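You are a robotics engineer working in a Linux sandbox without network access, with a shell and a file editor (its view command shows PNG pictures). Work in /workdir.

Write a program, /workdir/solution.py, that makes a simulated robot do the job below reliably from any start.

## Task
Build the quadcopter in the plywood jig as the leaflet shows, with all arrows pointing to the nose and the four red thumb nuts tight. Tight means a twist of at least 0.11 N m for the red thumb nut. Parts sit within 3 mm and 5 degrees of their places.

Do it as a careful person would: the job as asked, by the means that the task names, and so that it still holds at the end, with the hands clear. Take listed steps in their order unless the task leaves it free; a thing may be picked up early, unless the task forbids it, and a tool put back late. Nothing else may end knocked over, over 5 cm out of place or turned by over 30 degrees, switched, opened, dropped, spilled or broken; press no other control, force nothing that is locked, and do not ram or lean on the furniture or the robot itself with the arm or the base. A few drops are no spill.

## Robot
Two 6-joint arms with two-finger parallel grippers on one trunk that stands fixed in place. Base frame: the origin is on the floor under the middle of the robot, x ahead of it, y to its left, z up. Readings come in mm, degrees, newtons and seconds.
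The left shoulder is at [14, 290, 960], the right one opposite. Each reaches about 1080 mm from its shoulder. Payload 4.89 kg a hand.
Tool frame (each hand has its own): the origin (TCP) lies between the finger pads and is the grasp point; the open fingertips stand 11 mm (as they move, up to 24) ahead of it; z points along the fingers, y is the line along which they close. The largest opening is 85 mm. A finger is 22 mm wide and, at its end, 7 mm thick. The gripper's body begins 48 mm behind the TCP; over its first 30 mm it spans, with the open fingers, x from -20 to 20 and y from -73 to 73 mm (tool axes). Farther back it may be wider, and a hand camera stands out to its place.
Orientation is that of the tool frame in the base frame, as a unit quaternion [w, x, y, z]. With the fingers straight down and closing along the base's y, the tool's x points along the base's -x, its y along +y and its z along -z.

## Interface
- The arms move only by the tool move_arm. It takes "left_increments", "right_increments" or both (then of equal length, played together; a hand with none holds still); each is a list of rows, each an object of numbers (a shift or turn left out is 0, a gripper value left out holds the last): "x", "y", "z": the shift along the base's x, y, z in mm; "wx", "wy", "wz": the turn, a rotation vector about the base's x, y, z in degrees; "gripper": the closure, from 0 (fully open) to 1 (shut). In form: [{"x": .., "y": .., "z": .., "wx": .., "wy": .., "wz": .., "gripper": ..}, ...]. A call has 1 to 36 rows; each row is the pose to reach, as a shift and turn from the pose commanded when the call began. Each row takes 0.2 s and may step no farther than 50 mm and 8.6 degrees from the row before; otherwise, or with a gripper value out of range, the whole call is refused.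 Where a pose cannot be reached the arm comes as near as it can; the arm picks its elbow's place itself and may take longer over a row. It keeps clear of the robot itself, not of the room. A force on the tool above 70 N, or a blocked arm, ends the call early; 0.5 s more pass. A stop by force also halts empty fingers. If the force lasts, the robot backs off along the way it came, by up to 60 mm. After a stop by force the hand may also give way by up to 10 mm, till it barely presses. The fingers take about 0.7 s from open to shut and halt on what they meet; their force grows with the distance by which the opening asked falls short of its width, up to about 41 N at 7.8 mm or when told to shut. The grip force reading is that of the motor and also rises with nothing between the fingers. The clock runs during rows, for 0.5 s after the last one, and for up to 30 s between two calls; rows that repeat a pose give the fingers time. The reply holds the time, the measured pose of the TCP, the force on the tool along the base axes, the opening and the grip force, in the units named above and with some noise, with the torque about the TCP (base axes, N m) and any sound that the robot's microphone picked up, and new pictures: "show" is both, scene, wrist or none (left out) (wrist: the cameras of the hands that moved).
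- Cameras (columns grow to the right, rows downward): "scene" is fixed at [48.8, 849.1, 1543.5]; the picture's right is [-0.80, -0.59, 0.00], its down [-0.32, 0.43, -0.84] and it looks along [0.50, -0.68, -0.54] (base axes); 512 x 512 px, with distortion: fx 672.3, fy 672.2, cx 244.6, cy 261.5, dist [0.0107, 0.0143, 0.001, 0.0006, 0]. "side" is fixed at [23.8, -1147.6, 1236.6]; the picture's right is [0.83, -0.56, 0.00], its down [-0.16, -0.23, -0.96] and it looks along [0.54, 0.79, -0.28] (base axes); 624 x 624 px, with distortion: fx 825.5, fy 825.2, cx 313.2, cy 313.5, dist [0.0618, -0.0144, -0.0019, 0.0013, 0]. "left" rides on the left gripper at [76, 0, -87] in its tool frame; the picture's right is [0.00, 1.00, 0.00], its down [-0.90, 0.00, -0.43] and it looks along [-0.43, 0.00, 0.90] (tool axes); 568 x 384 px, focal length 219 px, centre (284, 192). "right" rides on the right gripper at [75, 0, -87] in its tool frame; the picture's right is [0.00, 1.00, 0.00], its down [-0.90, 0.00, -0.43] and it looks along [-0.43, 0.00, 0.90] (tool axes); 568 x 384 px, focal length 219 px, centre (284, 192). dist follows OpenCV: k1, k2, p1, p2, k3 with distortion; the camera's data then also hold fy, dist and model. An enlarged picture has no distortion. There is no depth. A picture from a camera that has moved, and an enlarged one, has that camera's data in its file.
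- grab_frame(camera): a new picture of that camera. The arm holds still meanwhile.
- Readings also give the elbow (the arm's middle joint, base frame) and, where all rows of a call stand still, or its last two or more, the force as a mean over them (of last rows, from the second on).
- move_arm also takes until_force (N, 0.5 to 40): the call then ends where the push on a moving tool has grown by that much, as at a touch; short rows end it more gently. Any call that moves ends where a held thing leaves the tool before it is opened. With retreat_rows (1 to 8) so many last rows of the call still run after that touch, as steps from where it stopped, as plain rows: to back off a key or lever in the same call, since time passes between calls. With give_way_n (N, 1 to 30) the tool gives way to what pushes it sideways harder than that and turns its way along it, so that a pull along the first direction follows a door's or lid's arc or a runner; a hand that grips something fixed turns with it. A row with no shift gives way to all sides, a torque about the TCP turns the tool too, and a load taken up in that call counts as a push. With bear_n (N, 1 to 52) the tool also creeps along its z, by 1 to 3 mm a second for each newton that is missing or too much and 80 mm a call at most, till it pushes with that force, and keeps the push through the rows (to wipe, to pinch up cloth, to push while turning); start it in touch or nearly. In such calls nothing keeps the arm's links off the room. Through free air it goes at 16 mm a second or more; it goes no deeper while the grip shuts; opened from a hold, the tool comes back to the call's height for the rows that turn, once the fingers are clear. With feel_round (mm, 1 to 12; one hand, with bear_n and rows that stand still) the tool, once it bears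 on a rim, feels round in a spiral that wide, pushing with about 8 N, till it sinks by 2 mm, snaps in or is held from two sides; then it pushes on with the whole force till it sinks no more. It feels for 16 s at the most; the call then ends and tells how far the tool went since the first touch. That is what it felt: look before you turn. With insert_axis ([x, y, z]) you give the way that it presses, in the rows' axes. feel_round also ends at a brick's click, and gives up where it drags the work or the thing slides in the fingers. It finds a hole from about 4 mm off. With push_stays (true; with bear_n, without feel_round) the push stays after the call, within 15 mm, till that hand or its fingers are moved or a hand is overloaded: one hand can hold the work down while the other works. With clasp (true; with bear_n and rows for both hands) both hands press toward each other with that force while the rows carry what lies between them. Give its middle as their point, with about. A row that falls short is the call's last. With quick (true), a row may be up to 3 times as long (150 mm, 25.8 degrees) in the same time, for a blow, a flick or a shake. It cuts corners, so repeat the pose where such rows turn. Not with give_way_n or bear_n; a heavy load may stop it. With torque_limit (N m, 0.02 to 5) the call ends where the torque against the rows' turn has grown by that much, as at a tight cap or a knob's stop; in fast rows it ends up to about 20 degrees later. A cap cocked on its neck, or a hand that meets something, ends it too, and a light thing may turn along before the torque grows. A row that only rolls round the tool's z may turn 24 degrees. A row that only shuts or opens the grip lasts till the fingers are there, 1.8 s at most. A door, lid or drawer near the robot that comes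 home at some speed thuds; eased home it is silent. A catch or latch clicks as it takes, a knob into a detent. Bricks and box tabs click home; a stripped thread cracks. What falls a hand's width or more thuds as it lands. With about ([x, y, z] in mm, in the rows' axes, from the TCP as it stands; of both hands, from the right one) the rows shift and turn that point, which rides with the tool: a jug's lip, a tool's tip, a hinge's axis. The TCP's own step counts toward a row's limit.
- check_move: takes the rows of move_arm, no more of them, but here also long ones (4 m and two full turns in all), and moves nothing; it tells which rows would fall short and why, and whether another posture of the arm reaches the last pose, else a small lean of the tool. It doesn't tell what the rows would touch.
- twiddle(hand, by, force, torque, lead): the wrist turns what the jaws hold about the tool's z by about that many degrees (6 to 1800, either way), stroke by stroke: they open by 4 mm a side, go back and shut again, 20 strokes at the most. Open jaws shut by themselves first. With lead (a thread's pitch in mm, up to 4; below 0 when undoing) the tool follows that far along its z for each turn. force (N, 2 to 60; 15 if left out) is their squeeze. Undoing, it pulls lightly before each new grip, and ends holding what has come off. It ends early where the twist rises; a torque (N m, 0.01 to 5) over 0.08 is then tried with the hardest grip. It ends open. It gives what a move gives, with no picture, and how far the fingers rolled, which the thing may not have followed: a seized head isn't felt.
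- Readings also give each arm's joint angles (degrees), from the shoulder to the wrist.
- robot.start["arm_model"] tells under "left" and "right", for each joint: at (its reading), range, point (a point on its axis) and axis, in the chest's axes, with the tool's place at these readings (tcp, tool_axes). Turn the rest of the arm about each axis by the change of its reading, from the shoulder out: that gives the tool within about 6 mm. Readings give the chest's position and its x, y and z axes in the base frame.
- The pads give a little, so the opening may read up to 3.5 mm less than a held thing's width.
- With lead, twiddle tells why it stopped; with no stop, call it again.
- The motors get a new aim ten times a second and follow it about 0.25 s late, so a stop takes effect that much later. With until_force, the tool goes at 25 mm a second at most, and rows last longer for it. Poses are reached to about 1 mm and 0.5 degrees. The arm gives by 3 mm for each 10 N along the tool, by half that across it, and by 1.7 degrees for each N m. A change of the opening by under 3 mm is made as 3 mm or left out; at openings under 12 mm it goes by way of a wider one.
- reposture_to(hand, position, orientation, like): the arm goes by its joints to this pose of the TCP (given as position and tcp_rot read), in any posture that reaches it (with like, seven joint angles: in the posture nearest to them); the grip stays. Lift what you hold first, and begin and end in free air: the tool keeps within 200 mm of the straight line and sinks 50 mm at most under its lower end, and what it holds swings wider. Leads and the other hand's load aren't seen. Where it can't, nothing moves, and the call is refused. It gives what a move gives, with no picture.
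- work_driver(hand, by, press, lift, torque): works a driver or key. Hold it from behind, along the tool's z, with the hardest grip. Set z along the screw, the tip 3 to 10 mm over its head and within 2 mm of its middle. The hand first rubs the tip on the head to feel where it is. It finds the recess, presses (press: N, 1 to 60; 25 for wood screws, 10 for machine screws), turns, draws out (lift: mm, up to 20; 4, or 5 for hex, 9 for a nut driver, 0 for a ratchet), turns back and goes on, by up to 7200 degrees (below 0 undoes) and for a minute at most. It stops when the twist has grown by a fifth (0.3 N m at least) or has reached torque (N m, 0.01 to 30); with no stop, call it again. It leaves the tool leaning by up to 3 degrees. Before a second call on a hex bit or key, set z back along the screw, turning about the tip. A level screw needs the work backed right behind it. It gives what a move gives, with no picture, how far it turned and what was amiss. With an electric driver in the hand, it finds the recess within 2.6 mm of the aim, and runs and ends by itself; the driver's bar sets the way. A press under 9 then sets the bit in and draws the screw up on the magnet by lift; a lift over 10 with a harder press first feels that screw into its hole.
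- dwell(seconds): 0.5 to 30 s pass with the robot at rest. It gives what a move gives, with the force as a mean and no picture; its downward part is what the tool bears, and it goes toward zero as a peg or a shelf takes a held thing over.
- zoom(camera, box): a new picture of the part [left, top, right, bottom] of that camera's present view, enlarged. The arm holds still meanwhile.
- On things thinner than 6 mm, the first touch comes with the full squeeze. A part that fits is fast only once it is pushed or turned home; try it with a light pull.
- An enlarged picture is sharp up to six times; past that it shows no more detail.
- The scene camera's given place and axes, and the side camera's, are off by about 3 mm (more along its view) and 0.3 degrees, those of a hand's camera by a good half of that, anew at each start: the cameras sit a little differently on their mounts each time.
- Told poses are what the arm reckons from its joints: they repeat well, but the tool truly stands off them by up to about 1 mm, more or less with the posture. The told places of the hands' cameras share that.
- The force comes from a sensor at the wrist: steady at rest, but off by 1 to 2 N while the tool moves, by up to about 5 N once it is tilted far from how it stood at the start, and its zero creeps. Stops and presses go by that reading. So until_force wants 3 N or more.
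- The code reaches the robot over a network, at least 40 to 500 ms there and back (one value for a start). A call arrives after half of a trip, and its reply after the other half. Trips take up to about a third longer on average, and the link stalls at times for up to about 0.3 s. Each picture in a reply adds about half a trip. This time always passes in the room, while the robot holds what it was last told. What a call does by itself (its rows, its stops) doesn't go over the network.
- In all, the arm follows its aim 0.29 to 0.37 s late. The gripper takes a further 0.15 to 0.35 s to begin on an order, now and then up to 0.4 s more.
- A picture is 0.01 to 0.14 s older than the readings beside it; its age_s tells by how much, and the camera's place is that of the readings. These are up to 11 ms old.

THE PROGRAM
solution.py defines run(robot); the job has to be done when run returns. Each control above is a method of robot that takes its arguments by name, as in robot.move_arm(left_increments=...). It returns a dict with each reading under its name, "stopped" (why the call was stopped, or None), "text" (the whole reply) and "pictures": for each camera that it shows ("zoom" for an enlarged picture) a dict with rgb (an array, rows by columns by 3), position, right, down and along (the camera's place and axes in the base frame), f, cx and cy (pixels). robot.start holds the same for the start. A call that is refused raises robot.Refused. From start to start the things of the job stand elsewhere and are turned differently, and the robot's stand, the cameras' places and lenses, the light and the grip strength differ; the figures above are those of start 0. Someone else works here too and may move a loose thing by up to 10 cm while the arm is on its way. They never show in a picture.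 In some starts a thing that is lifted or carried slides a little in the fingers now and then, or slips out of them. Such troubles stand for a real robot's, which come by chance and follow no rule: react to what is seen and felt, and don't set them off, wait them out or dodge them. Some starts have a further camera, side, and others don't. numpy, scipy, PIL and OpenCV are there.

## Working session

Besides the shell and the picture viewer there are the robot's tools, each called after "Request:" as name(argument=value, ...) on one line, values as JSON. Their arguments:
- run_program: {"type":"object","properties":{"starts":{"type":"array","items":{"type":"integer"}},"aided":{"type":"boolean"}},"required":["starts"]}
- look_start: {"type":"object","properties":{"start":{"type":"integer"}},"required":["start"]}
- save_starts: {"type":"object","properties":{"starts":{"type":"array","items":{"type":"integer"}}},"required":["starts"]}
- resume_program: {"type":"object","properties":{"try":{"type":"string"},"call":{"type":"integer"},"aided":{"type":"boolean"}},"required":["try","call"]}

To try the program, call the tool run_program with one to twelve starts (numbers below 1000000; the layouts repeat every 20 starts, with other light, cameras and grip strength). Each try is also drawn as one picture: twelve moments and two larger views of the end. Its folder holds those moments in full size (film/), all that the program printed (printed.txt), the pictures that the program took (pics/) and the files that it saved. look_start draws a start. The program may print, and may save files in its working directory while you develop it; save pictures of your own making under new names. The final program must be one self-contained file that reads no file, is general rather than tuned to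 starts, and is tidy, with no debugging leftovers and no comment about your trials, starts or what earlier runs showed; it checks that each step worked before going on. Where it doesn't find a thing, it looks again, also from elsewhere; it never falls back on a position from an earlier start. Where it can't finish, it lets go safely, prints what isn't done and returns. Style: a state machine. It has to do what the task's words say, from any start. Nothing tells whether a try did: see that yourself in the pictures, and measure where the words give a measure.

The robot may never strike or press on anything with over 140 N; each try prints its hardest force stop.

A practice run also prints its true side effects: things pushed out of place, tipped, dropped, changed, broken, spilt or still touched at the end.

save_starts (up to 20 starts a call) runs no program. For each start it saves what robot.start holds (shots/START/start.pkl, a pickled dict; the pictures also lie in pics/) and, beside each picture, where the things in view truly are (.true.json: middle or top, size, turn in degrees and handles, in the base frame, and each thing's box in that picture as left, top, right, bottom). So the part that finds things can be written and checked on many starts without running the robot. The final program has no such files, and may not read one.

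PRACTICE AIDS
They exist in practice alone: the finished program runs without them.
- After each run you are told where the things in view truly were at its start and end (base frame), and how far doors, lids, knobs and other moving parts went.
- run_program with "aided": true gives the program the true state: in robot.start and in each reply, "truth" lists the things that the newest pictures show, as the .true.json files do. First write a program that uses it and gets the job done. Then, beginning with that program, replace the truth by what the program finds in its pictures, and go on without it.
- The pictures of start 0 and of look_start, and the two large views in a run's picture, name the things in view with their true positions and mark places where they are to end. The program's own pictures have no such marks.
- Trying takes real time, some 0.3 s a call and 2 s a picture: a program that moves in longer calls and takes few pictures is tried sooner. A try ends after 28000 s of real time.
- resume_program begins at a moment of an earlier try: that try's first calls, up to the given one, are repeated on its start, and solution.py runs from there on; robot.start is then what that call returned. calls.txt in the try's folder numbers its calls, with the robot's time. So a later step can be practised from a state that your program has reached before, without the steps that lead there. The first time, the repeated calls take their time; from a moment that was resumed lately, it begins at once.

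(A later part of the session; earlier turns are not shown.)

```bash
cd /workdir/dev; cat footer.py exp_drop.py exp_collect.py mk.sh dbg.sh sum.sh core.py ed.py lg.py mv.py
```

```text
# ================= development only =================
import pickle as _pk, sys as _sys, time as _time, traceback as _tb, re as _re, resource as _res
np.set_printoptions(precision=2, suppress=True, linewidth=200)
_LOG = dict(views=[], fits=[], truth=[], states=[])
_CUR = dict(b=None, t=0, n=0, state='', start=None)
_F = []
def _p(*a):
    if not _F: _F.append(open('debug.txt', 'w'))
    print(f"[{_CUR['n']:3d} {_CUR['t']:4.0f}]", *a, file=_F[0], flush=True)
class _Robot:
    def __init__(s, r): s._r = r; s.start = r.start; s.Refused = r.Refused
    def __getattr__(s, name):
        f = getattr(s._r, name)
        def call(**kw):
            try: rep = f(**kw)
            except s.Refused as e: _p('REFUSED', name, str(e)[:300]); raise
            _CUR['n'] += 1; _CUR['t'] = rep.get('t', _CUR['t']); _CUR['rep'] = rep
            if 'truth' in rep: _LOG['truth'].append((_CUR['n'], rep['truth']))
            h = _CUR['b'].hand.side; opts = {k: v for k, v in kw.items() if 'increments' not in k}
            txt = rep['text']
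            if name == 'twiddle' or (name == 'move_arm' and (opts or rep['stopped'])) or name == 'dwell':
                _p('   ', name, opts, 'pos', rep[h + '_position'], 'F', rep[h + '_force'], 'T', rep[h + '_ft_torque'], 'w', rep[h + '_width'], '|', (rep['stopped'] or '')[:(18 if 'as was asked' in (rep['stopped'] or '') else 300)], len(kw.get(h + '_increments', [])))
            lines = [l for l in txt.split('\n') if not l.startswith(('t:', 'left_', 'right_', 'chest', 'left joints', 'right joints')) and l != rep['stopped']]
            if name != 'zoom' and lines: _p('      text', ' / '.join(lines)[:400])
            if name == 'twiddle' and 'fingers rolled' not in rep:
                _p('NOKEY', list(rep)); rep['fingers rolled'] = float(_re.search(r'rolled: (-?[\d.]+)', txt).group(1))
            return rep
        return call
_view = Hand.view
def _hview(self, box):
    v = _view(self, box); v.n = len(_LOG['views'])
    _LOG['views'].append(dict(jpg=cv2.imencode('.png', v.rgb)[1], camera=v.camera, tool=v.tool, focal=v.focal, centre=v.centre, fingers=v.fingers, call=_CUR['n'], state=_CUR['state'], side=self.side))
    return v
Hand.view = _hview
def _note(who, pieces, start, f, spread=None, kw={}, extra=''):
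    d = difference(f.pose, start)
    _p(f"    fit#{len(_LOG['fits'])} {who} v{sorted({getattr(v, 'n', -1) for v, _, _ in pieces})} sup {f.support:.2f} n {f.count} d", d, 'at', place(f.pose), extra)
    _LOG['fits'].append(dict(who=who, pieces=[(getattr(v, 'n', -1), tuple(e), b) for v, e, b in pieces], start=start, pose=f.pose, spread=spread, kw=kw, kind=getattr(_CUR['b'].part, 'kind', None)))
_fit = fit_pieces
def fit_pieces(pieces, pose, spread, reaches, *a, **k):
    f = _fit(pieces, pose, spread, reaches, *a, **k)
    fr = _sys._getframe(1); names = []
    while fr and len(names) < 5: names.append(fr.f_code.co_name); fr = fr.f_back
    who = next(n for n in names if n not in ('fit_edges', '<genexpr>', '<listcomp>'))
    if who in ('approach', 'measure_work', 'find_jig'): _note(who, pieces, pose, f, spread, k)
    return f
_track = track_held
def track_held(model, view, held):
    f, mv = _track(model, view, held); p = shift(*apply(inverse(held), [0, 0, 15]))
    _note('measure_held', [(view, model.edges, ())], view.tool @ held, f._replace(pose=view.tool @ f.pose), extra=f'MOVED {difference(f.pose @ p, held @ p)[[0, 2, 4]]}' if mv else '')
    return f, mv
_guides = measure_on_guides
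def measure_on_guides(model, view, seated, rise, bodies):
    f = _guides(model, view, seated, rise, bodies); _note('check', [(view, model.edges, bodies)], seated, f); return f
_refine = refine
def refine(kind, pose, colours):
    m = _refine(kind, pose, colours)
    if _CUR['state'] == 'approach': _note('refine', [(colours[0].view, MODELS[kind].edges, ())], pose, Fit(m.pose, m.score, 0))
    return m
_stock = Bench.take_stock
def _st(self, sightings, views):
    _stock(self, sightings, views)
    _p('    stock: missing', dict(self.missing()), 'weak', [(p.kind, round(p.score, 2), self.local(p.middle).round().tolist()) for p in self.loose if p.score < .62], 'v', [v.n for v in views])
Bench.take_stock = _st
_short = Builder.short
def _sh(self):
    if _CUR.get('short') != _CUR['n']: _p('    SHORT', self.part.kind, difference(self.hand.pose @ self.held, self.goal()), 'rise', round(self.seat.rise, 1))
    _CUR['short'] = _CUR['n']; return _short(self)
Builder.short = _sh
def _wrap(name):
    f = getattr(Builder, name)
    def g(self, *a):
        _CUR['state'] = name
        if name == 'choose':
            b = self.bench
            _LOG['states'].append(dict(call=_CUR['n'], jig=b.jig, plate=b.plate, leaflet=b.leaflet, trays=b.trays, loose=[(p.kind, p.pose, p.score) for p in b.loose],
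                 fitted=[SEATS.index(s) for s in b.fitted], mounts={h: v.mount for h, v in self.hands.items()}, side=self.hand.side, parked=set(self.parked)))
            if len(b.fitted) >= _STOP: return self.finish
        elif name == 'approach':
            q = self.plan; _p('==', self.part.kind, 'to', place(self.seat.pose) if self.seat else f'spot {self.bench.local(place(q.goal)).round()}', q.side, 'tilt', q.grasp.tilt, 'open', q.grasp.opening, f'cost {q.cost:.1f} score {self.part.score:.2f}', self.bench.local(self.part.middle).round())
        else: _p(name, *a)
        r = f(self, *a)
        if name == 'grasp': _p('    width', self.hand.opening)
        return r
    g.__name__ = name
    setattr(Builder, name, g)
def run(robot):
    for n in _STATE_NAMES.split():
        if hasattr(Builder, n): _wrap(n)
    b = _CUR['b'] = Builder(_Robot(robot)); t0 = _time.time()
    m = _re.search(r'start(\d+)', __import__('os').getcwd()); _CUR['start'] = int(m.group(1)) if m else None; _p('START', _CUR['start'], __import__('os').getcwd())
    try:
        if _RESUME:
            st = [s for s in _pk.load(open(_RESUME[0], 'rb'))['states'] if s['call'] == _RESUME[1]][-1]
            B = b.bench = Bench(st['jig']); B.plate, B.leaflet, B.trays = st['plate'], st['leaflet'], st['trays']
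            B.loose = [Part(*x) for x in st['loose']]; B.fitted = [SEATS[i] for i in st['fitted']]
            for h in b.hands: b.hands[h].mount = st['mounts'][h]
            b.hand = b.hands[st['side']]; b.parked = st['parked']; b.find_jig = b.choose; _CUR['n'] = _RESUME[1]
        b.run()
    except Exception: print(_tb.format_exc()[-600:]); _p(_tb.format_exc())
    _pk.dump(_LOG, open('log.pkl', 'wb'))
    _p('END fitted', len(b.bench.fitted) if b.bench else None, 'real', round(_time.time() - t0), 'cpu', round(_time.process_time()), 'MB', _res.getrusage(0).ru_maxrss // 1024)

#TEMP injected drops.  _DROP: kind -> chance; _SKIP: don't recover, only record
import random as _rnd
_INJ = dict(row=None, rng=None, done=set(), n=0)
_DROPCFG = globals().get('_DROPCFG') or dict(chance={}, default=1.0, skip=True)
_lift0 = Builder.lift
def _lift(self):
    if _INJ['rng'] is None: _INJ['rng'] = _rnd.Random((_CUR['start'] or 0) * 7 + 1)
    r = _INJ['rng']; _INJ['row'] = None; key = len(self.bench.fitted)
    if key not in _INJ['done'] and self.seat and r.random() < _DROPCFG['chance'].get(self.part.kind, _DROPCFG['default']):
        far = norm(difference(self.plan.goal, self.plan.start)[:2])
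        _INJ['row'] = r.randint(2, 8 + int(far / 17)); 
    _INJ['done'].add(key)
    return _lift0(self)
Builder.lift = _lift
_play0 = Hand.play
def _play(self, poses, opening=None, **o):
    k = _INJ['row']
    if k is None or not self.held_width: return _play0(self, poses, opening, **o)
    if o: _INJ['row'] = None; return _play0(self, poses, opening, **o)
    if k >= len(poses): _INJ['row'] -= len(poses); return _play0(self, poses, opening, **o)
    _INJ['row'] = None; poses = (list(poses) + [poses[-1]] * 3)[:k + 3]
    rows = [dict(zip(("x", "y", "z", "wx", "wy", "wz"), difference(p, self.aim).round(3).tolist())) for p in poses[:36]]
    rows[min(k, len(rows) - 1)]['gripper'] = float(np.clip(1 - (self.held_width + 7) / 85, 0, 1))
    rep = self.note(self.robot.move_arm(**{f"{self.side}_increments": rows})); self.lose_track()
    _p('INJECT', _CUR['b'].part.kind, 'hand', place(self.pose)); _INJ['n'] += 1; _INJ['just'] = True
    raise Dropped
Hand.play = _play
def _landed(self, tag):
    names = {'stud plate': 'stud plate', 'orange arm': 'orange motor arm', 'blue arm': 'blue motor arm', 'spacer': 'frame spacer', 'thumb nut': 'red thumb nut'}
    T = _CUR['rep'].get('truth', []); old = _INJ.get('known', {})
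    for t in T:
        if t['name'] == names.get(self.part.kind, self.part.kind): _p('   ', tag, t['name'], t['centre'], 'jig', self.bench.local(t['centre']).round(), 'yaw', t['yaw'], 'tilt', t['tilt'], t['foot_top_z'], 'dist', round(norm((np.array(t['centre']) - self.part.middle)[:2])))
_recover0 = Builder.recover
def _recover(self):
    nxt = _recover0(self)
    if not _DROPCFG['skip'] or 'arm' in self.part.kind or 'plate' in self.part.kind or not self.seat: return nxt
    x, y, _ = np.clip(self.bench.local(self.part.middle), [-230, -330, 0], [140, 370, 0])
    self.robot.dwell(seconds=2)
    views = self.scan(self.hand.side, x, y, 320); _p('    SCAN', [v.n for v in views]); _landed(self, 'LANDED')
    names = {'spacer': 'frame spacer', 'thumb nut': 'red thumb nut'}; kn = [p.middle for p in self.bench.loose if p is not self.part]
    T = [t for t in _CUR['rep'].get('truth', []) if t['name'] == names.get(self.part.kind, self.part.kind) and all(norm(np.array(t['centre']) - q) > 8 for q in kn + _INJ.setdefault('gone', []))]
    if T:
        t = min(T, key=lambda t: norm((np.array(t['centre']) - self.part.middle)[:2])); c = np.array(t['centre']); _INJ['gone'].append(c)
        _p('    DROPPED', self.part.kind, c, 'jig', self.bench.local(c).round(), 'yaw', t['yaw'], 'tilt', t['tilt'], t['foot_top_z'], 'dist', round(norm((c - self.part.middle)[:2])))
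        if self.bench.on_bench(c) and c[2] > 700:
            for hgt, dyaw in ((200, 0), (150, 40)):
                tool = self.raised(overlook(self.hand.side, c, heading(self.bench.jig) + 180 + dyaw, hgt))
                if strain(self.hand.side, tool) < 4 and not crowding(tool, hand_solid(85, 85), self.bench.obstacles()):
                    self.travel(tool); v = self.hand.look(np.array([c]), margin=75 if 'deck' in t['name'] else 45); _p('    CLOSE', v.n)
    else: _p('    DROPPED', self.part.kind, 'not in view')
    self.bench.loose.remove(self.part); self.bench.fitted.append(self.seat); self.tries.clear()
    return self.choose
Builder.recover = _recover

_DROPCFG = dict(chance={'stud plate': .5, 'orange arm': .4, 'blue arm': .4}, default=1.0, skip=True)
#!/bin/bash
# usage: mk.sh [stop] [resume-log resume-call]   |   mk.sh final
cd /workdir
python - "$@" <<'P'
import sys,glob
src="\n\n\n".join(open(f).read().strip("\n") for f in sorted(glob.glob('src/*.py')))+"\n"
a=sys.argv[1:]
if a[:1]!=['final']:
    src+=f"\n_STOP={a[0] if a else 99}\n_RESUME={(a[1],int(a[2])) if len(a)>2 else None}\n"
    src+="_STATE_NAMES='find_jig survey search_again search_nearby choose approach grasp lift align insert tighten release put_down put_back check finish recover back_off give_up'\n"+open('dev/footer.py').read()+''.join(open(f'dev/exp_{e}.py').read() for e in __import__('os').environ.get('EXP','').split())
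compile(src,'solution.py','exec'); open('solution.py','w').write(src); print(len(src.split('\n')),'lines')
P
#!/bin/bash
# condensed debug log of a run
grep -v -E "fit#.*approach v\[[0-9]+\] |\] (grasp|lift|align|insert|release|check)$" /workdir/runs/$1*/debug.txt | cut -c1-${2:-220} | sed 's/move_arm {.until_force.: /feel /; s/measure_//; s/  */ /g; s/\[ /[/g'
#!/bin/bash
# what was unusual in the runs of a batch
for d in /workdir/runs/$1*; do echo "--- $(basename $d)"; python3 - $d <<'P'
import sys,re
try: L=open(sys.argv[1]+'/debug.txt').read().split('\n')
except Exception: L=[]
kind=''; n=0; out=[]; mv=[]
for l in L:
    t=l[:10].replace(' ','/',0)
    if '] ==' in l: kind=l.split('== ')[1].split(' to')[0]; spot='spot' in l; out+=[f'{t} relay {l[13:120]}'] if spot else []
    elif 'MOVED' in l: mv.append(kind.split()[-1]+re.sub(r'\s+',' ',l.split('MOVED')[1]).replace('[ ','['))
    elif 'SHORT' in l:
        z=float(l.split('[')[2].split(']')[0].split()[2])
        if z>(6 if 'nut' in l else 2.2) or z<(3.3 if 'nut' in l else -1.5): out.append(f'{t} short {kind} {z}')
    elif re.search(r'\] (recover|search_|put_back|back_off|give_up|REFUSED|NOKEY|END|Traceback)|Error|bear_n|out of reach|heard|sound',l): out.append(f'{t} ({kind}) '+re.sub(r'\s+',' ',l[10:])[:230])
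    elif 'stock' in l and 'missing {} weak []' not in l: out.append(re.sub(r'\s+',' ',l)[:200])
print('\n'.join(out)); 
if mv: print('  slides:',' '.join(mv))
P
done
import glob,pickle,sys,time
sys.path.insert(0,'/workdir/dev'); sys.path.insert(0,'/workdir')
for _f in sorted(glob.glob('/workdir/src/*.py')): exec(compile(open(_f).read(),_f,'exec'))
np.set_printoptions(precision=2, suppress=True, linewidth=170)
from mont import mont
from truth_list import truth
def log(s):
    return pickle.load(open(glob.glob(f'/workdir/runs/00[89]_start{s}/log.pkl')[0],'rb'))
def mount_from(c): 
    m=turn(*c[3:])@CAMERA; m[:3,3]=place(CAMERA)+c[:3]; return m
def draw(view,edges,pose,bodies=(),im=None,reach=0.4,k=1):
    im=cv2.resize((255*(view.rgb/255.)**0.75).astype(np.uint8),None,fx=k,fy=k,interpolation=cv2.INTER_CUBIC) if im is None else im
    l,_,n,w=match_edges(view,edges,pose,reach,bodies)
    if len(l):
        P=apply(pose,l); e=abs(((P-view.eye)*n).sum(1))
        for p,ok in zip((view.project(P)+.5)*k-.5,(w>.2)&(e<.25)):
            cv2.circle(im,(int(p[0]*16),int(p[1]*16)),14,(0,255,0) if ok else (255,0,255),-1,cv2.LINE_AA,4)
    return im
JIGS={0:(785,-20,180),1:(785,130,180),2:(785,130,180),3:(785,130,180),4:(785,-20,180),5:(785,30,180),6:(715,176,135),7:(835,130,180),8:(785,-20,180),9:(785,80,180),10:(785,80,180),11:(785,130,180),12:(835,-20,180),13:(785,80,180),14:(785,80,180),15:(712,179,135),16:(785,30,180),17:(785,30,180),18:(785,80,180),19:(835,80,180)}
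MT=pickle.load(open('/workdir/dev/mounts.pkl','rb'))
NAME={'stud plate':'stud plate','orange motor arm':'orange arm','blue motor arm':'blue arm','speed controller':'speed controller','flight controller':'flight controller','video transmitter':'video transmitter','camera pod':'camera pod','frame spacer':'spacer','battery deck':'battery deck','red thumb nut':'thumb nut'}
CENTRE={'stud plate':(0,0,24.5),'orange arm':(90.8,0,14.6),'blue arm':(90.8,0,14.6),'speed controller':(-5.3,0,5.3),'flight controller':(0,0,4.5),'video transmitter':(-17.5,0,15.6),'camera pod':(5.5,0,12.3),'spacer':(0,0,15),'battery deck':(0,0,2.5),'thumb nut':(0,0,6)}
def true_pose(t):
    k=NAME[t['name']]
    return k,level_pose(*t['centre'],t['yaw']-(0 if 'arm' in k else 90))@shift(*(-np.array(CENTRE[k])))
def survey(s): return [View(l['pic'],MT[s,l['hand']],85) for l in log(s) if l['name']=='survey']
def sub(p,a,b):
    p='/workdir/src/'+p; s=open(p).read(); assert s.count(a)==1,(p,a,s.count(a)); open(p,'w').write(s.replace(a,b))
def cut(p,a,b,new):
    p='/workdir/src/'+p; s=open(p).read(); assert s.count(a)==1,(p,a,s.count(a)); i=s.index(a); j=s.index(b,i) if b else len(s); open(p,'w').write(s[:i]+new+s[j:])
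from core import *
def load(run):
    L=pickle.load(open(glob.glob(f'/workdir/runs/{run}*/log.pkl')[0] if not run.endswith('.pkl') else run,'rb')); V=[]
    for d in L['views']:
        v=View.__new__(View); v.__dict__.update(d); v.rgb=cv2.imdecode(d['jpg'],1); v.smooth=cv2.GaussianBlur(v.rgb.astype(np.float32),(0,0),.8); V.append(v)
    L['V']=V; return L
def show(L,n,pose=None):
    f=L['fits'][n]; ims={}
    for i,e,b in f['pieces']: ims[i]=draw(L['V'][i],Edges(*e) if len(e)==5 else Edges(*e,np.tile(ALWAYS,(len(e[0]),1))),f['pose'] if pose is None else pose,b,ims.get(i))
    for i in ims: cv2.putText(ims[i],f'f{n} v{i}',(3,14),0,.5,(255,255,0),1)
    return list(ims.values())
if __name__=='__main__':
    L=load(sys.argv[1]); ims=[]
    for a in sys.argv[2:]:
        if a[0]=='v':
            im=(255*(L['V'][int(a[1:])].rgb/255.)**.75).astype(np.uint8); cv2.putText(im,a,(3,14),0,.5,(255,255,0),1); ims.append(im)
        else: ims+=show(L,int(a))
    mont(ims,min(3,len(ims)),'/workdir/v/a.png')
# mv.py RUN:item,item RUN:item ...   montage across runs
from lg import *
ims=[]
for arg in sys.argv[1:]:
    r,items=arg.split(':'); L=load(r)
    for a in items.split(','):
        if a[0]=='v':
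            im=(255*(L['V'][int(a[1:])].rgb/255.)**.75).astype(np.uint8); new=[im]
        else: new=show(L,int(a))
        for im in new: cv2.putText(im,r[-3:]+' '+a,(3,378),0,.5,(255,255,0),1)
        ims+=new
mont(ims,min(3,len(ims)),'/workdir/v/a.png')
```

```bash
cd /workdir/dev; ./dbg.sh 020_start33 200 | sed -n '1,200p' | awk 'NR>20' | head -70
```

```text
[51 95] fit#8 held v[23] sup 0.91 n 329 d [-0.07 0.29 -0.35 -0.31 -0.14 0.05] at [849.63 162.88 781.79] 
[54 104] fit#9 held v[24] sup 0.96 n 329 d [-0.03 -0.33 -0.34 0.24 0.06 0.03] at [785.38 81.42 826.97] 
[55 104] fit#10 work v[25] sup 0.84 n 111 d [-0.24 -0.8 0.01 -0. 0. 0.05] at [785.11 80.52 760.12] 
[57 107] fit#11 work v[25, 26] sup 0.84 n 163 d [-0.01 -0.02 0.01 -0. 0. 0. ] at [785.1 80.5 760.13] 
[58 107] fit#12 held v[27] sup 0.88 n 329 d [-0.05 -0.34 -0.41 0.58 0.04 -0. ] at [785.17 80.41 773.6 ] 
[59 113] feel 5} pos [784.9, 113.0, 793.0] F [-0.6, -0.4, -0.2] T [0.05, -0.11, 0.01] w 67.5 | stopped in row 22 23
[59 113] SHORT stud plate [-0.28 -0.18 -0.46 -0.22 0.03 -0.32] rise 6.0
[62 116] fit#13 work v[28] sup 0.91 n 106 d [-0.27 -0.16 0.25 -0. -0. -0.04] at [784.84 80.35 760.38] 
[62 116] fit#14 check v[28] sup 0.85 n 345 d [-0.1 -0.07 0.26 -1.49 -0.13 -0.07] at [784.74 80.28 760.64] 
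[62 116] == blue arm to [0. 0. 2.5] left tilt 0 open 28.2 cost 1.3 score 0.87 [44. -283. 24.]
[64 123] fit#15 refine v[29] sup 0.89 n 0 d [0.29 -0. -1.43 0.7 2.87 0.58] at [704.53 445.83 756.01] 
[66 125] fit#16 approach v[29, 30] sup 0.88 n 418 d [-0.18 -0. 1.12 0.33 0.27 0.06] at [704.35 445.83 757.13] 
[67 129] feel 5} pos [738.7, 372.0, 780.3] F [-1.0, -0.6, 4.7] T [0.12, -0.05, 0.04] w 28.1 | 14
[68 131] width 28.1
[68 131] == blue arm to [0. 0. 2.5] left tilt 0 open 21.2 cost 4.9 score 0.89 [42. -283. 20.]
[70 132] fit#18 refine v[31] sup 0.88 n 0 d [0.11 -0.06 -0.28 -0.27 0.82 -0.23] at [704.47 445.77 756.85] 
[72 134] fit#19 approach v[31, 32] sup 0.88 n 431 d [-0.2 -0.03 1.14 0.58 -0.3 0.15] at [704.26 445.74 757.99] 
[73 138] feel 5} pos [738.4, 371.5, 780.7] F [-0.8, -0.4, 4.3] T [0.07, 0.0, 0.02] w 20.8 | 14
[74 140] width 21.3
[74 140] == blue arm to [0. 0. 2.5] left tilt -10 open 28.2 cost 5.2 score 0.88 [42. -283. 20.]
[76 143] fit#21 refine v[33] sup 0.40 n 0 d [-0.11 -0.05 1.98 0.06 2.09 -0.15] at [704.15 445.69 759.97] 
[76 143] search_nearby
[79 147] stock: missing {} weak [] v [34, 35]
[79 147] == blue arm to [0. 0. 2.5] left tilt -10 open 28.2 cost 5.2 score 0.87 [43. -284. 22.]
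[81 153] fit#22 refine v[36] sup 0.39 n 0 d [-0.01 -0.95 0.4 0.94 2.62 -0.09] at [704.57 445.27 754.68] 
[81 153] search_nearby
[84 157] stock: missing {} weak [] v [37, 38]
[84 157] == blue arm to [0. 0. 2.5] left tilt -10 open 28.2 cost 5.2 score 0.91 [43. -285. 22.]
[86 163] fit#23 refine v[39] sup 0.38 n 0 d [-0.32 -1.01 -0.81 0.73 2.98 0.09] at [704.36 445.31 752.44] 
[86 163] search_nearby
[89 167] stock: missing {} weak [] v [40, 41]
[89 167] == blue arm to [0. 0. 2.5] left tilt -10 open 28.2 cost 5.2 score 0.91 [43. -284. 22.]
[91 172] fit#24 refine v[42] sup 0.38 n 0 d [-0.4 -1.16 -1.53 0.94 1.99 0.41] at [704.36 444.8 751.33] 
[91 172] search_nearby
[94 176] stock: missing {} weak [] v [43, 44]
[94 176] == blue arm to [0. 0. 2.5] left tilt -10 open 28.2 cost 5.2 score 0.88 [43. -284. 22.]
[96 182] fit#25 refine v[45] sup 0.39 n 0 d [-0.1 -1.04 -0.84 0.65 2.92 0.1 ] at [704.49 445.15 752.57] 
[96 182] search_nearby
[99 185] stock: missing {} weak [] v [46, 47]
[99 185] == blue arm to [0. 0. 2.5] left tilt -10 open 28.2 cost 5.2 score 0.87 [43. -284. 22.]
[101 191] fit#26 refine v[48] sup 0.41 n 0 d [-0.23 -0.63 -0.15 0.5 3.08 0.01] at [704.39 445.62 753.78] 
[101 191] search_nearby
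[104 194] stock: missing {} weak [] v [49, 50]
[104 194] == blue arm to [0. 0. 2.5] left tilt -10 open 28.2 cost 5.2 score 0.89 [43. -284. 22.]
[106 200] fit#27 refine v[51] sup 0.39 n 0 d [-0.4 -1.09 -0.29 1.12 2.6 0.31] at [704.32 445.08 752.55] 
[106 200] search_nearby
[109 203] stock: missing {} weak [] v [52, 53]
[109 203] == blue arm to [0. 0. 2.5] left tilt -10 open 28.2 cost 5.2 score 0.88 [43. -284. 21.]
[111 208] fit#28 refine v[54] sup 0.39 n 0 d [-0.3 -0.73 0.24 0.88 3.05 -0.03] at [704.46 445.27 753.41] 
[111 208] search_nearby
[114 212] stock: missing {} weak [] v [55, 56]
[114 212] == blue arm to [0. 0. 2.5] left tilt -10 open 28.2 cost 5.2 score 0.88 [43. -285. 22.]
[116 217] fit#29 refine v[57] sup 0.42 n 0 d [-0.04 -0.94 0.98 1.01 3.58 0.01] at [704.48 445.37 754.25] 
[116 217] search_nearby
[119 220] stock: missing {} weak [] v [58, 59]
[119 220] == blue arm to [0. 0. 2.5] left tilt -10 open 28.2 cost 5.2 score 0.89 [43. -284. 22.]
[121 226] fit#30 refine v[60] sup 0.39 n 0 d [-0.28 -0.73 -1.16 0.59 3.13 0.03] at [704.59 445.36 751.87] 
[121 226] search_nearby
[124 229] stock: missing {} weak [] v [61, 62]
[124 229] == blue arm to [0. 0. 2.5] left tilt -10 open 28.2 cost 5.2 score 0.88 [43. -284. 22.]
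[126 234] fit#31 refine v[63] sup 0.40 n 0 d [0.23 -0.6 -1.33 0.6 2.66 0.01] at [704.68 445.49 751.92] 
[126 234] search_nearby
[129 238] stock: missing {} weak [] v [64, 65]
[129 238] == blue arm to [0. 0. 2.5] left tilt -10 open 28.2 cost 5.2 score 0.87 [43. -285. 22.]
[131 243] fit#32 refine v[66] sup 0.39 n 0 d [-0.11 -1.15 -1.3 0.62 2.64 0. ] at [704.41 445.12 752.13] 
[131 243] search_nearby
[134 247] stock: missing {} weak [] v [67, 68]
[134 247] == blue arm to [0. 0. 2.5] left tilt -10 open 28.2 cost 5.2 score 0.88 [43. -284. 22.]
[136 253] fit#33 refine v[69] sup 0.39 n 0 d [-0.39 -0.68 -0.56 0.26 2.98 -0.14] at [704.33 445.46 754.79] 
[136 253] search_nearby
```

```bash
cd /workdir; grep -E "INJECT|DROPPED" runs/020*/debug.txt | sed 's/runs\/020_start//; s/\/debug.txt//; s/  */ /g' | cut -c1-200
```

```text
21:[ 38 67] INJECT stud plate hand [825.27 -43.48 818.19]
21:[111 223] INJECT blue arm hand [762.68 307.02 860.51]
21:[141 280] INJECT blue arm hand [757.61 336.56 862.28]
22:[133 257] INJECT speed controller hand [787.94 128.57 853.79]
22:[137 262] DROPPED speed controller [784. 51. 757.] jig [ 2. 78. 4.] yaw -136.0 tilt 0 [752.0, 763.0] dist 78
22:[148 282] INJECT flight controller hand [740.43 -42.17 857.12]
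22:[152 287] DROPPED flight controller [724. -71. 744.] jig [ 62. 200. -9.] yaw -168.0 tilt 0 [740.0, 749.0] dist 33
22:[161 307] INJECT camera pod hand [725.67 76.63 860.08]
22:[165 311] DROPPED camera pod [788. -60. 759.] jig [ -2. 189. 6.] yaw 131.0 tilt 17 [740.0, 778.0] dist 150
22:[176 327] INJECT video transmitter hand [ 629.33 -209.97 798.66]
22:[181 334] DROPPED video transmitter [ 643. -196. 756.] jig [143. 324. 3.] yaw -45.0 tilt 0 [740.0, 771.0] dist 2
22:[194 366] INJECT spacer hand [753.6 160.89 867.33]
22:[198 370] DROPPED spacer [730. 167. 758.] jig [ 55. -38. 5.] yaw 46.0 tilt 90 [750.0, 765.0] dist 24
22:[211 397] INJECT spacer hand [669.74 -88.67 862.33]
22:[215 401] DROPPED spacer [ 650. -121. 746.] jig [136. 249. -7.] yaw -75.0 tilt 90 [738.0, 753.0] dist 38
22:[226 421] INJECT spacer hand [643.44 211.85 868.38]
22:[230 425] DROPPED spacer [643. 212. 755.] jig [142. -84. 2.] yaw -18.0 tilt 0 [740.0, 770.0] dist 0
22:[242 449] INJECT spacer hand [ 826.93 -280.09 804.6 ]
22:[247 456] DROPPED spacer [ 833. -281. 755.] jig [-47. 410. 2.] yaw 153.0 tilt 0 [740.0, 770.0] dist 1
22:[260 482] INJECT battery deck hand [796.34 6.72 853.21]
22:[264 487] DROPPED battery deck [778. -6. 757.] jig [ 8. 135. 4.] yaw -110.0 tilt 12 [745.0, 769.0] dist 23
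22:[273 506] INJECT thumb nut hand [ 758.54 -267.42 797.6 ]
22:[278 512] DROPPED thumb nut not in view
22:[288 535] INJECT thumb nut hand [671.22 146.25 858.53]
22:[292 539] DROPPED thumb nut [628. 142. 746.] jig [158. -14. -7.] yaw -44.0 tilt 0 [740.0, 752.0] dist 44
22:[303 556] INJECT thumb nut hand [661.68 44.18 858.26]
22:[307 560] DROPPED thumb nut not in view
22:[316 577] INJECT thumb nut hand [780.05 62.28 862.2 ]
22:[320 581] DROPPED thumb nut [755. 25. 771.] jig [ 31. 104. 18.] yaw -17.0 tilt 77 [760.0, 782.0] dist 45
24:[ 39 65] INJECT stud plate hand [ 815.11 -168.85 861.83]
24:[ 88 163] INJECT orange arm hand [676.35 150.26 864.47]
24:[156 302] INJECT speed controller hand [ 689.55 -281.75 856.02]
24:[160 307] DROPPED speed controller [ 705. -309. 745.] jig [ 81. 289. -8.] yaw 117.0 tilt 0 [740.0, 751.0] dist 32
24:[169 321] INJECT flight controller hand [ 710.85 -201.23 794.94]
24:[174 327] DROPPED flight controller [ 712. -200. 744.] jig [ 74. 180. -8.] yaw -110.0 tilt 0 [740.0, 749.0] dist 2
24:[185 346] INJECT camera pod hand [ 653.82 -454.12 801.88]
24:[190 352] DROPPED camera pod [ 658. -453. 752.] jig [128. 433. -1.] yaw 91.0 tilt 0 [740.0, 765.0] dist 1
24:[208 380] INJECT video transmitter hand [ 669.59 -372.91 855.21]
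24:[212 384] DROPPED video transmitter [ 689. -391. 756.] jig [ 97. 371. 3.] yaw -106.0 tilt 0 [740.0, 771.0] dist 10
24:[225 420] INJECT spacer hand [754.27 -52. 867.5 ]
24:[229 425] DROPPED spacer [740. -38. 778.] jig [47. 18. 26.] yaw 29.0 tilt 0 [763.0, 793.0] dist 20
24:[242 450] INJECT spacer hand [633.93 -12.26 861.24]
24:[246 455] DROPPED spacer [621. -14. 755.] jig [166. -6. 3.] yaw 31.0 tilt 0 [740.0, 770.0] dist 13
24:[259 480] INJECT spacer hand [ 715.26 -187.4 871.63]
24:[263 485] DROPPED spacer [ 696. -211. 764.] jig [ 90. 191. 12.] yaw 87.0 tilt 0 [749.0, 779.0] dist 30
24:[276 507] INJECT spacer hand [818.39 12.06 874.83]
24:[280 513] DROPPED spacer [829. -8. 769.] jig [-42. -12. 17.] yaw 95.0 tilt 90 [761.0, 776.0] dist 23
24:[291 534] INJECT battery deck hand [ 899.22 -343.98 801.45]
24:[296 541] DROPPED battery deck [ 898. -343. 756.] jig [-112. 323. 3.] yaw -82.0 tilt 0 [754.0, 759.0] dist 1
24:[309 570] INJECT thumb nut hand [754.38 12.02 862.99]
24:[313 576] DROPPED thumb nut [733. -18. 769.] jig [54. -2. 17.] yaw -124.0 tilt 0 [763.0, 775.0] dist 37
24:[326 602] INJECT thumb nut hand [818.69 12.67 863.38]
24:[330 608] DROPPED thumb nut not in view
24:[339 625] INJECT thumb nut hand [ 769.99 -279.15 857.28]
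24:[343 630] DROPPED thumb nut [ 772. -308. 746.] jig [ 14. 288. -7.] yaw 164.0 tilt 0 [740.0, 752.0] dist 29
24:[354 647] INJECT thumb nut hand [653.91 -80.65 857.19]
24:[358 651] DROPPED thumb nut not in view
25:[ 39 65] INJECT stud plate hand [ 829.1 -113.75 865.34]
25:[109 220] INJECT blue arm hand [765. 245.25 867.05]
28:[ 56 98] INJECT orange arm hand [828.45 236.66 807.71]
28:[136 264] INJECT blue arm hand [795.57 40.37 860.07]
30:[ 77 157] INJECT orange arm hand [727.76 135.34 858.65]
33:[ 40 74] INJECT stud plate hand [852.37 175.94 860.16]
34:[ 39 66] INJECT stud plate hand [ 813.59 -163.2 862.61]
34:[144 276] INJECT speed controller hand [758.01 0.13 854.16]
34:[148 281] DROPPED speed controller [754. -26. 757.] jig [ 30. 106. 4.] yaw -105.0 tilt 0 [752.0, 763.0] dist 27
34:[159 298] INJECT flight controller hand [ 642.27 -168.12 852.52]
34:[163 303] DROPPED flight controller [ 636. -184. 745.] jig [148. 264. -8.] yaw -33.0 tilt 0 [740.0, 749.0] dist 17
34:[175 326] INJECT camera pod hand [ 749.94 -335.37 801.25]
34:[180 334] DROPPED camera pod [ 741. -331. 752.] jig [ 43. 411. -1.] yaw -164.0 tilt 0 [740.0, 765.0] dist 7
34:[191 351] INJECT video transmitter hand [ 738.78 -273.35 799.13]
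34:[196 358] DROPPED video transmitter [ 759. -320. 754.] jig [ 25. 400. 1.] yaw 78.0 tilt 115 [733.0, 775.0] dist 50
34:[209 386] INJECT spacer hand [677.27 -62.52 863.41]
34:[213 391] DROPPED spacer [660. -86. 755.] jig [124. 166. 2.] yaw -97.0 tilt 0 [740.0, 770.0] dist 29
34:[226 416] INJECT spacer hand [715.4 21.53 864.53]
34:[230 421] DROPPED spacer [675. 23. 758.] jig [109. 57. 5.] yaw -54.0 tilt 90 [750.0, 765.0] dist 40
34:[242 451] INJECT spacer hand [766.55 -22.47 873.95]
34:[246 456] DROPPED spacer [755. -40. 778.] jig [ 29. 120. 25.] yaw -12.0 tilt 0 [763.0, 793.0] dist 21
34:[260 485] INJECT spacer hand [795.24 61.62 868.06]
34:[264 490] DROPPED spacer [757. 17. 758.] jig [27. 63. 5.] yaw 127.0 tilt 90 [750.0, 765.0] dist 60
34:[275 514] INJECT battery deck hand [789.19 27.96 852.07]
34:[279 518] DROPPED battery deck [790. 0. 785.] jig [-6. 80. 32.] yaw -97.0 tilt 17 [771.0, 800.0] dist 28
34:[290 540] INJECT thumb nut hand [752.32 112.14 863.61]
34:[294 547] DROPPED thumb nut not in view
34:[301 563] INJECT thumb nut hand [ 640.62 -298.48 797.78]
34:[306 570] DROPPED thumb nut not in view
34:[315 588] INJECT thumb nut hand [816.92 47.49 863.41]
34:[319 595] DROPPED thumb nut [790. 29. 760.] jig [-6. 51. 7.] yaw -8.0 tilt 90 [749.0, 771.0] dist 33
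34:[333 620] INJECT thumb nut hand [668.03 114.82 857.95]
34:[337 625] DROPPED thumb nut [635. 116. 746.] jig [149. -36. -7.] yaw 87.0 tilt 0 [740.0, 752.0] dist 33
36:[ 61 121] INJECT orange arm hand [729.35 -26.85 837.71]
38:[ 39 67] INJECT stud plate hand [752.43 33.54 860.91]
38:[109 213] INJECT blue arm hand [785.45 224.37 858.54]
```

```bash
cd /workdir/dev; python lg.py 020_start33 15 16 21 v31 v32 v34
```

```text
(no output)
```

View /workdir/v/a.png

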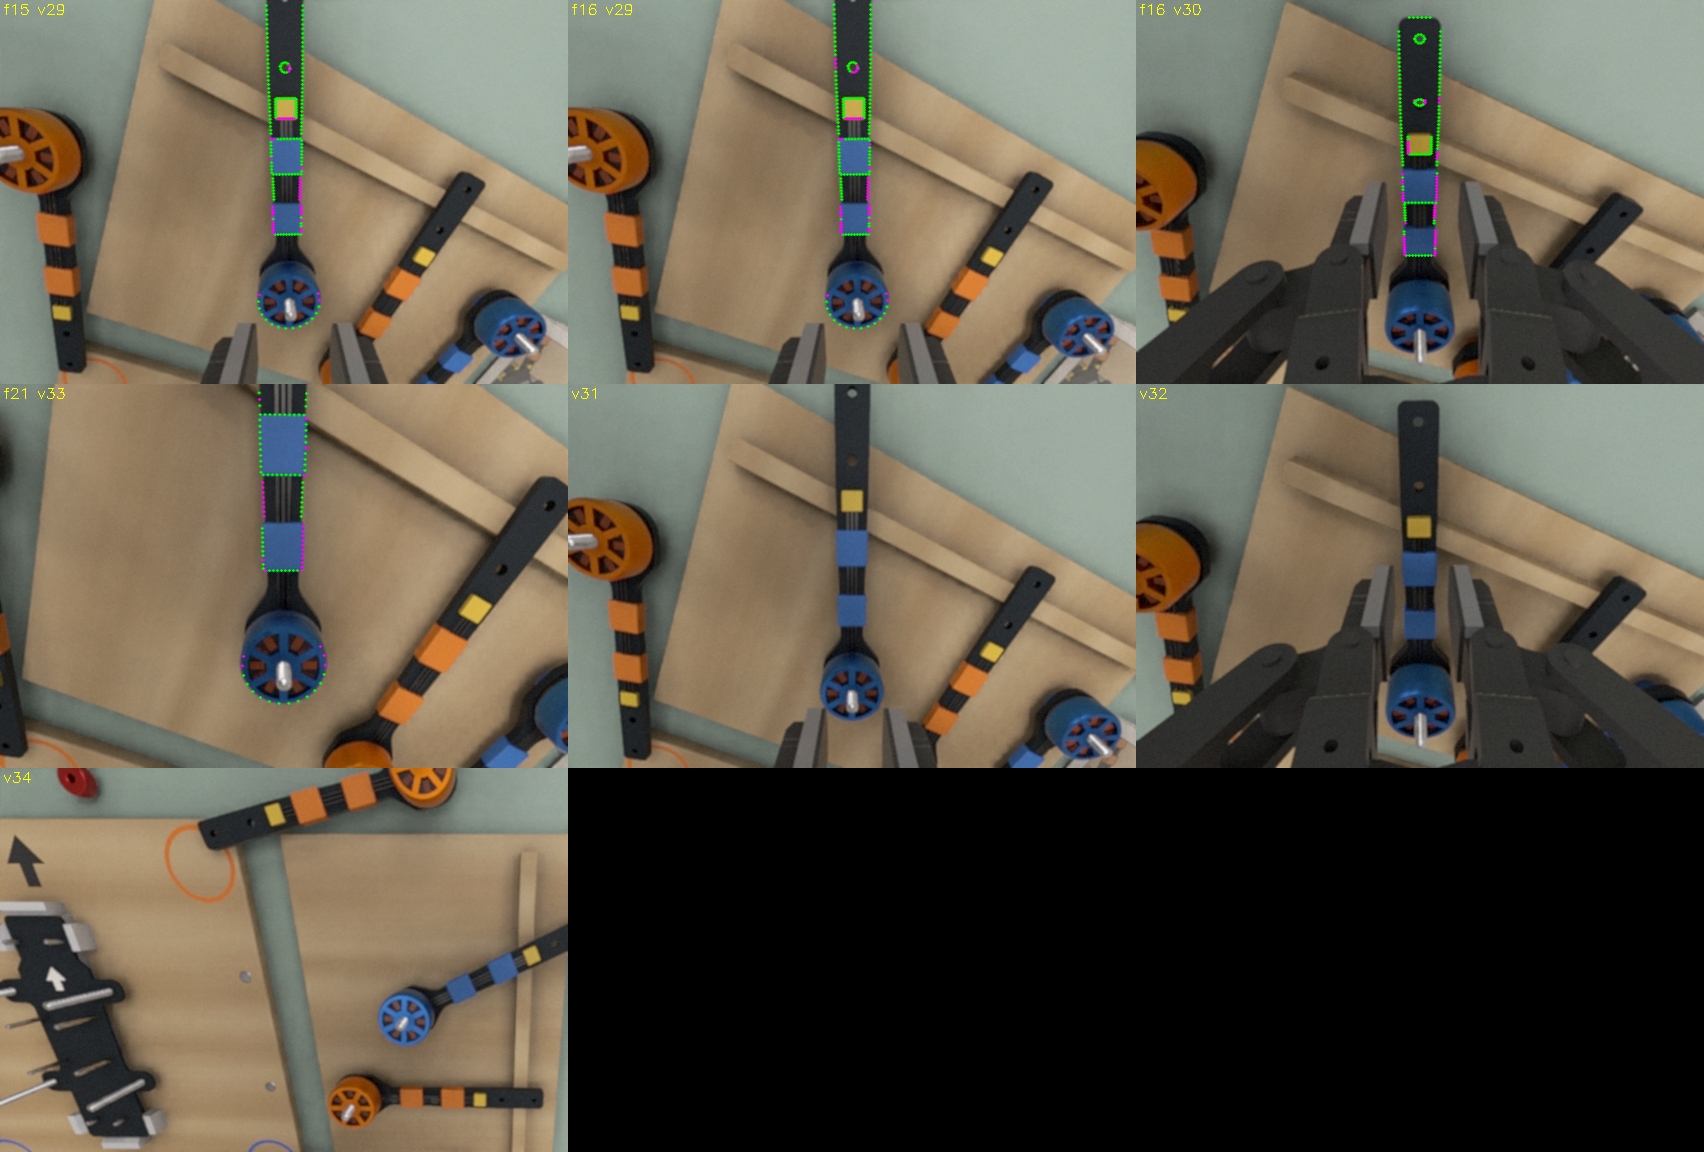

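```bash
cd /workdir/dev; python mv.py 020_start21:v80,v82 020_start25:v50,v51 020_start28:v75,v76 020_start38:v72,v73 020_start30:v39,v40 020_start36:v44,v60; cd ..; for d in runs/01[2-9]*; do grep -B60 -m3 -E "\] recover" $d/debug.txt 2>/dev/null | grep -E "\] (==|lift|recover)" | tail -3 | cut -c1-60 | tr '\n' '|' | sed "s|^|$(basename $d) |"; echo; done | grep recover
```

```text
018_start20 [102  226] == orange arm to [0.  0.  2.5] left tilt 0 open 2|[108  240] lift|[111  244] recover|
018_start22 [ 48   98] == orange arm to [0.  0.  2.5] left tilt 0 open 2|[ 55  115] lift|[ 56  117] recover|
018_start23 [ 30   46] == stud plate to [0. 0. 0.] left tilt 0 open 82 c|[ 37   69] lift|[ 40   72] recover|
019_start20 [278  538] == battery deck to [ 0.   0.  38.5] right tilt 0 |[284  552] lift|[287  556] recover|
019_start23 [330  804] == thumb nut to [ 32.  -32.   40.5] right tilt 0 |[336  819] lift|[339  826] recover|
019_start32 [ 67  130] == orange arm to [0.  0.  2.5] left tilt 0 open 2|[ 74  154] lift|[ 75  156] recover|
```

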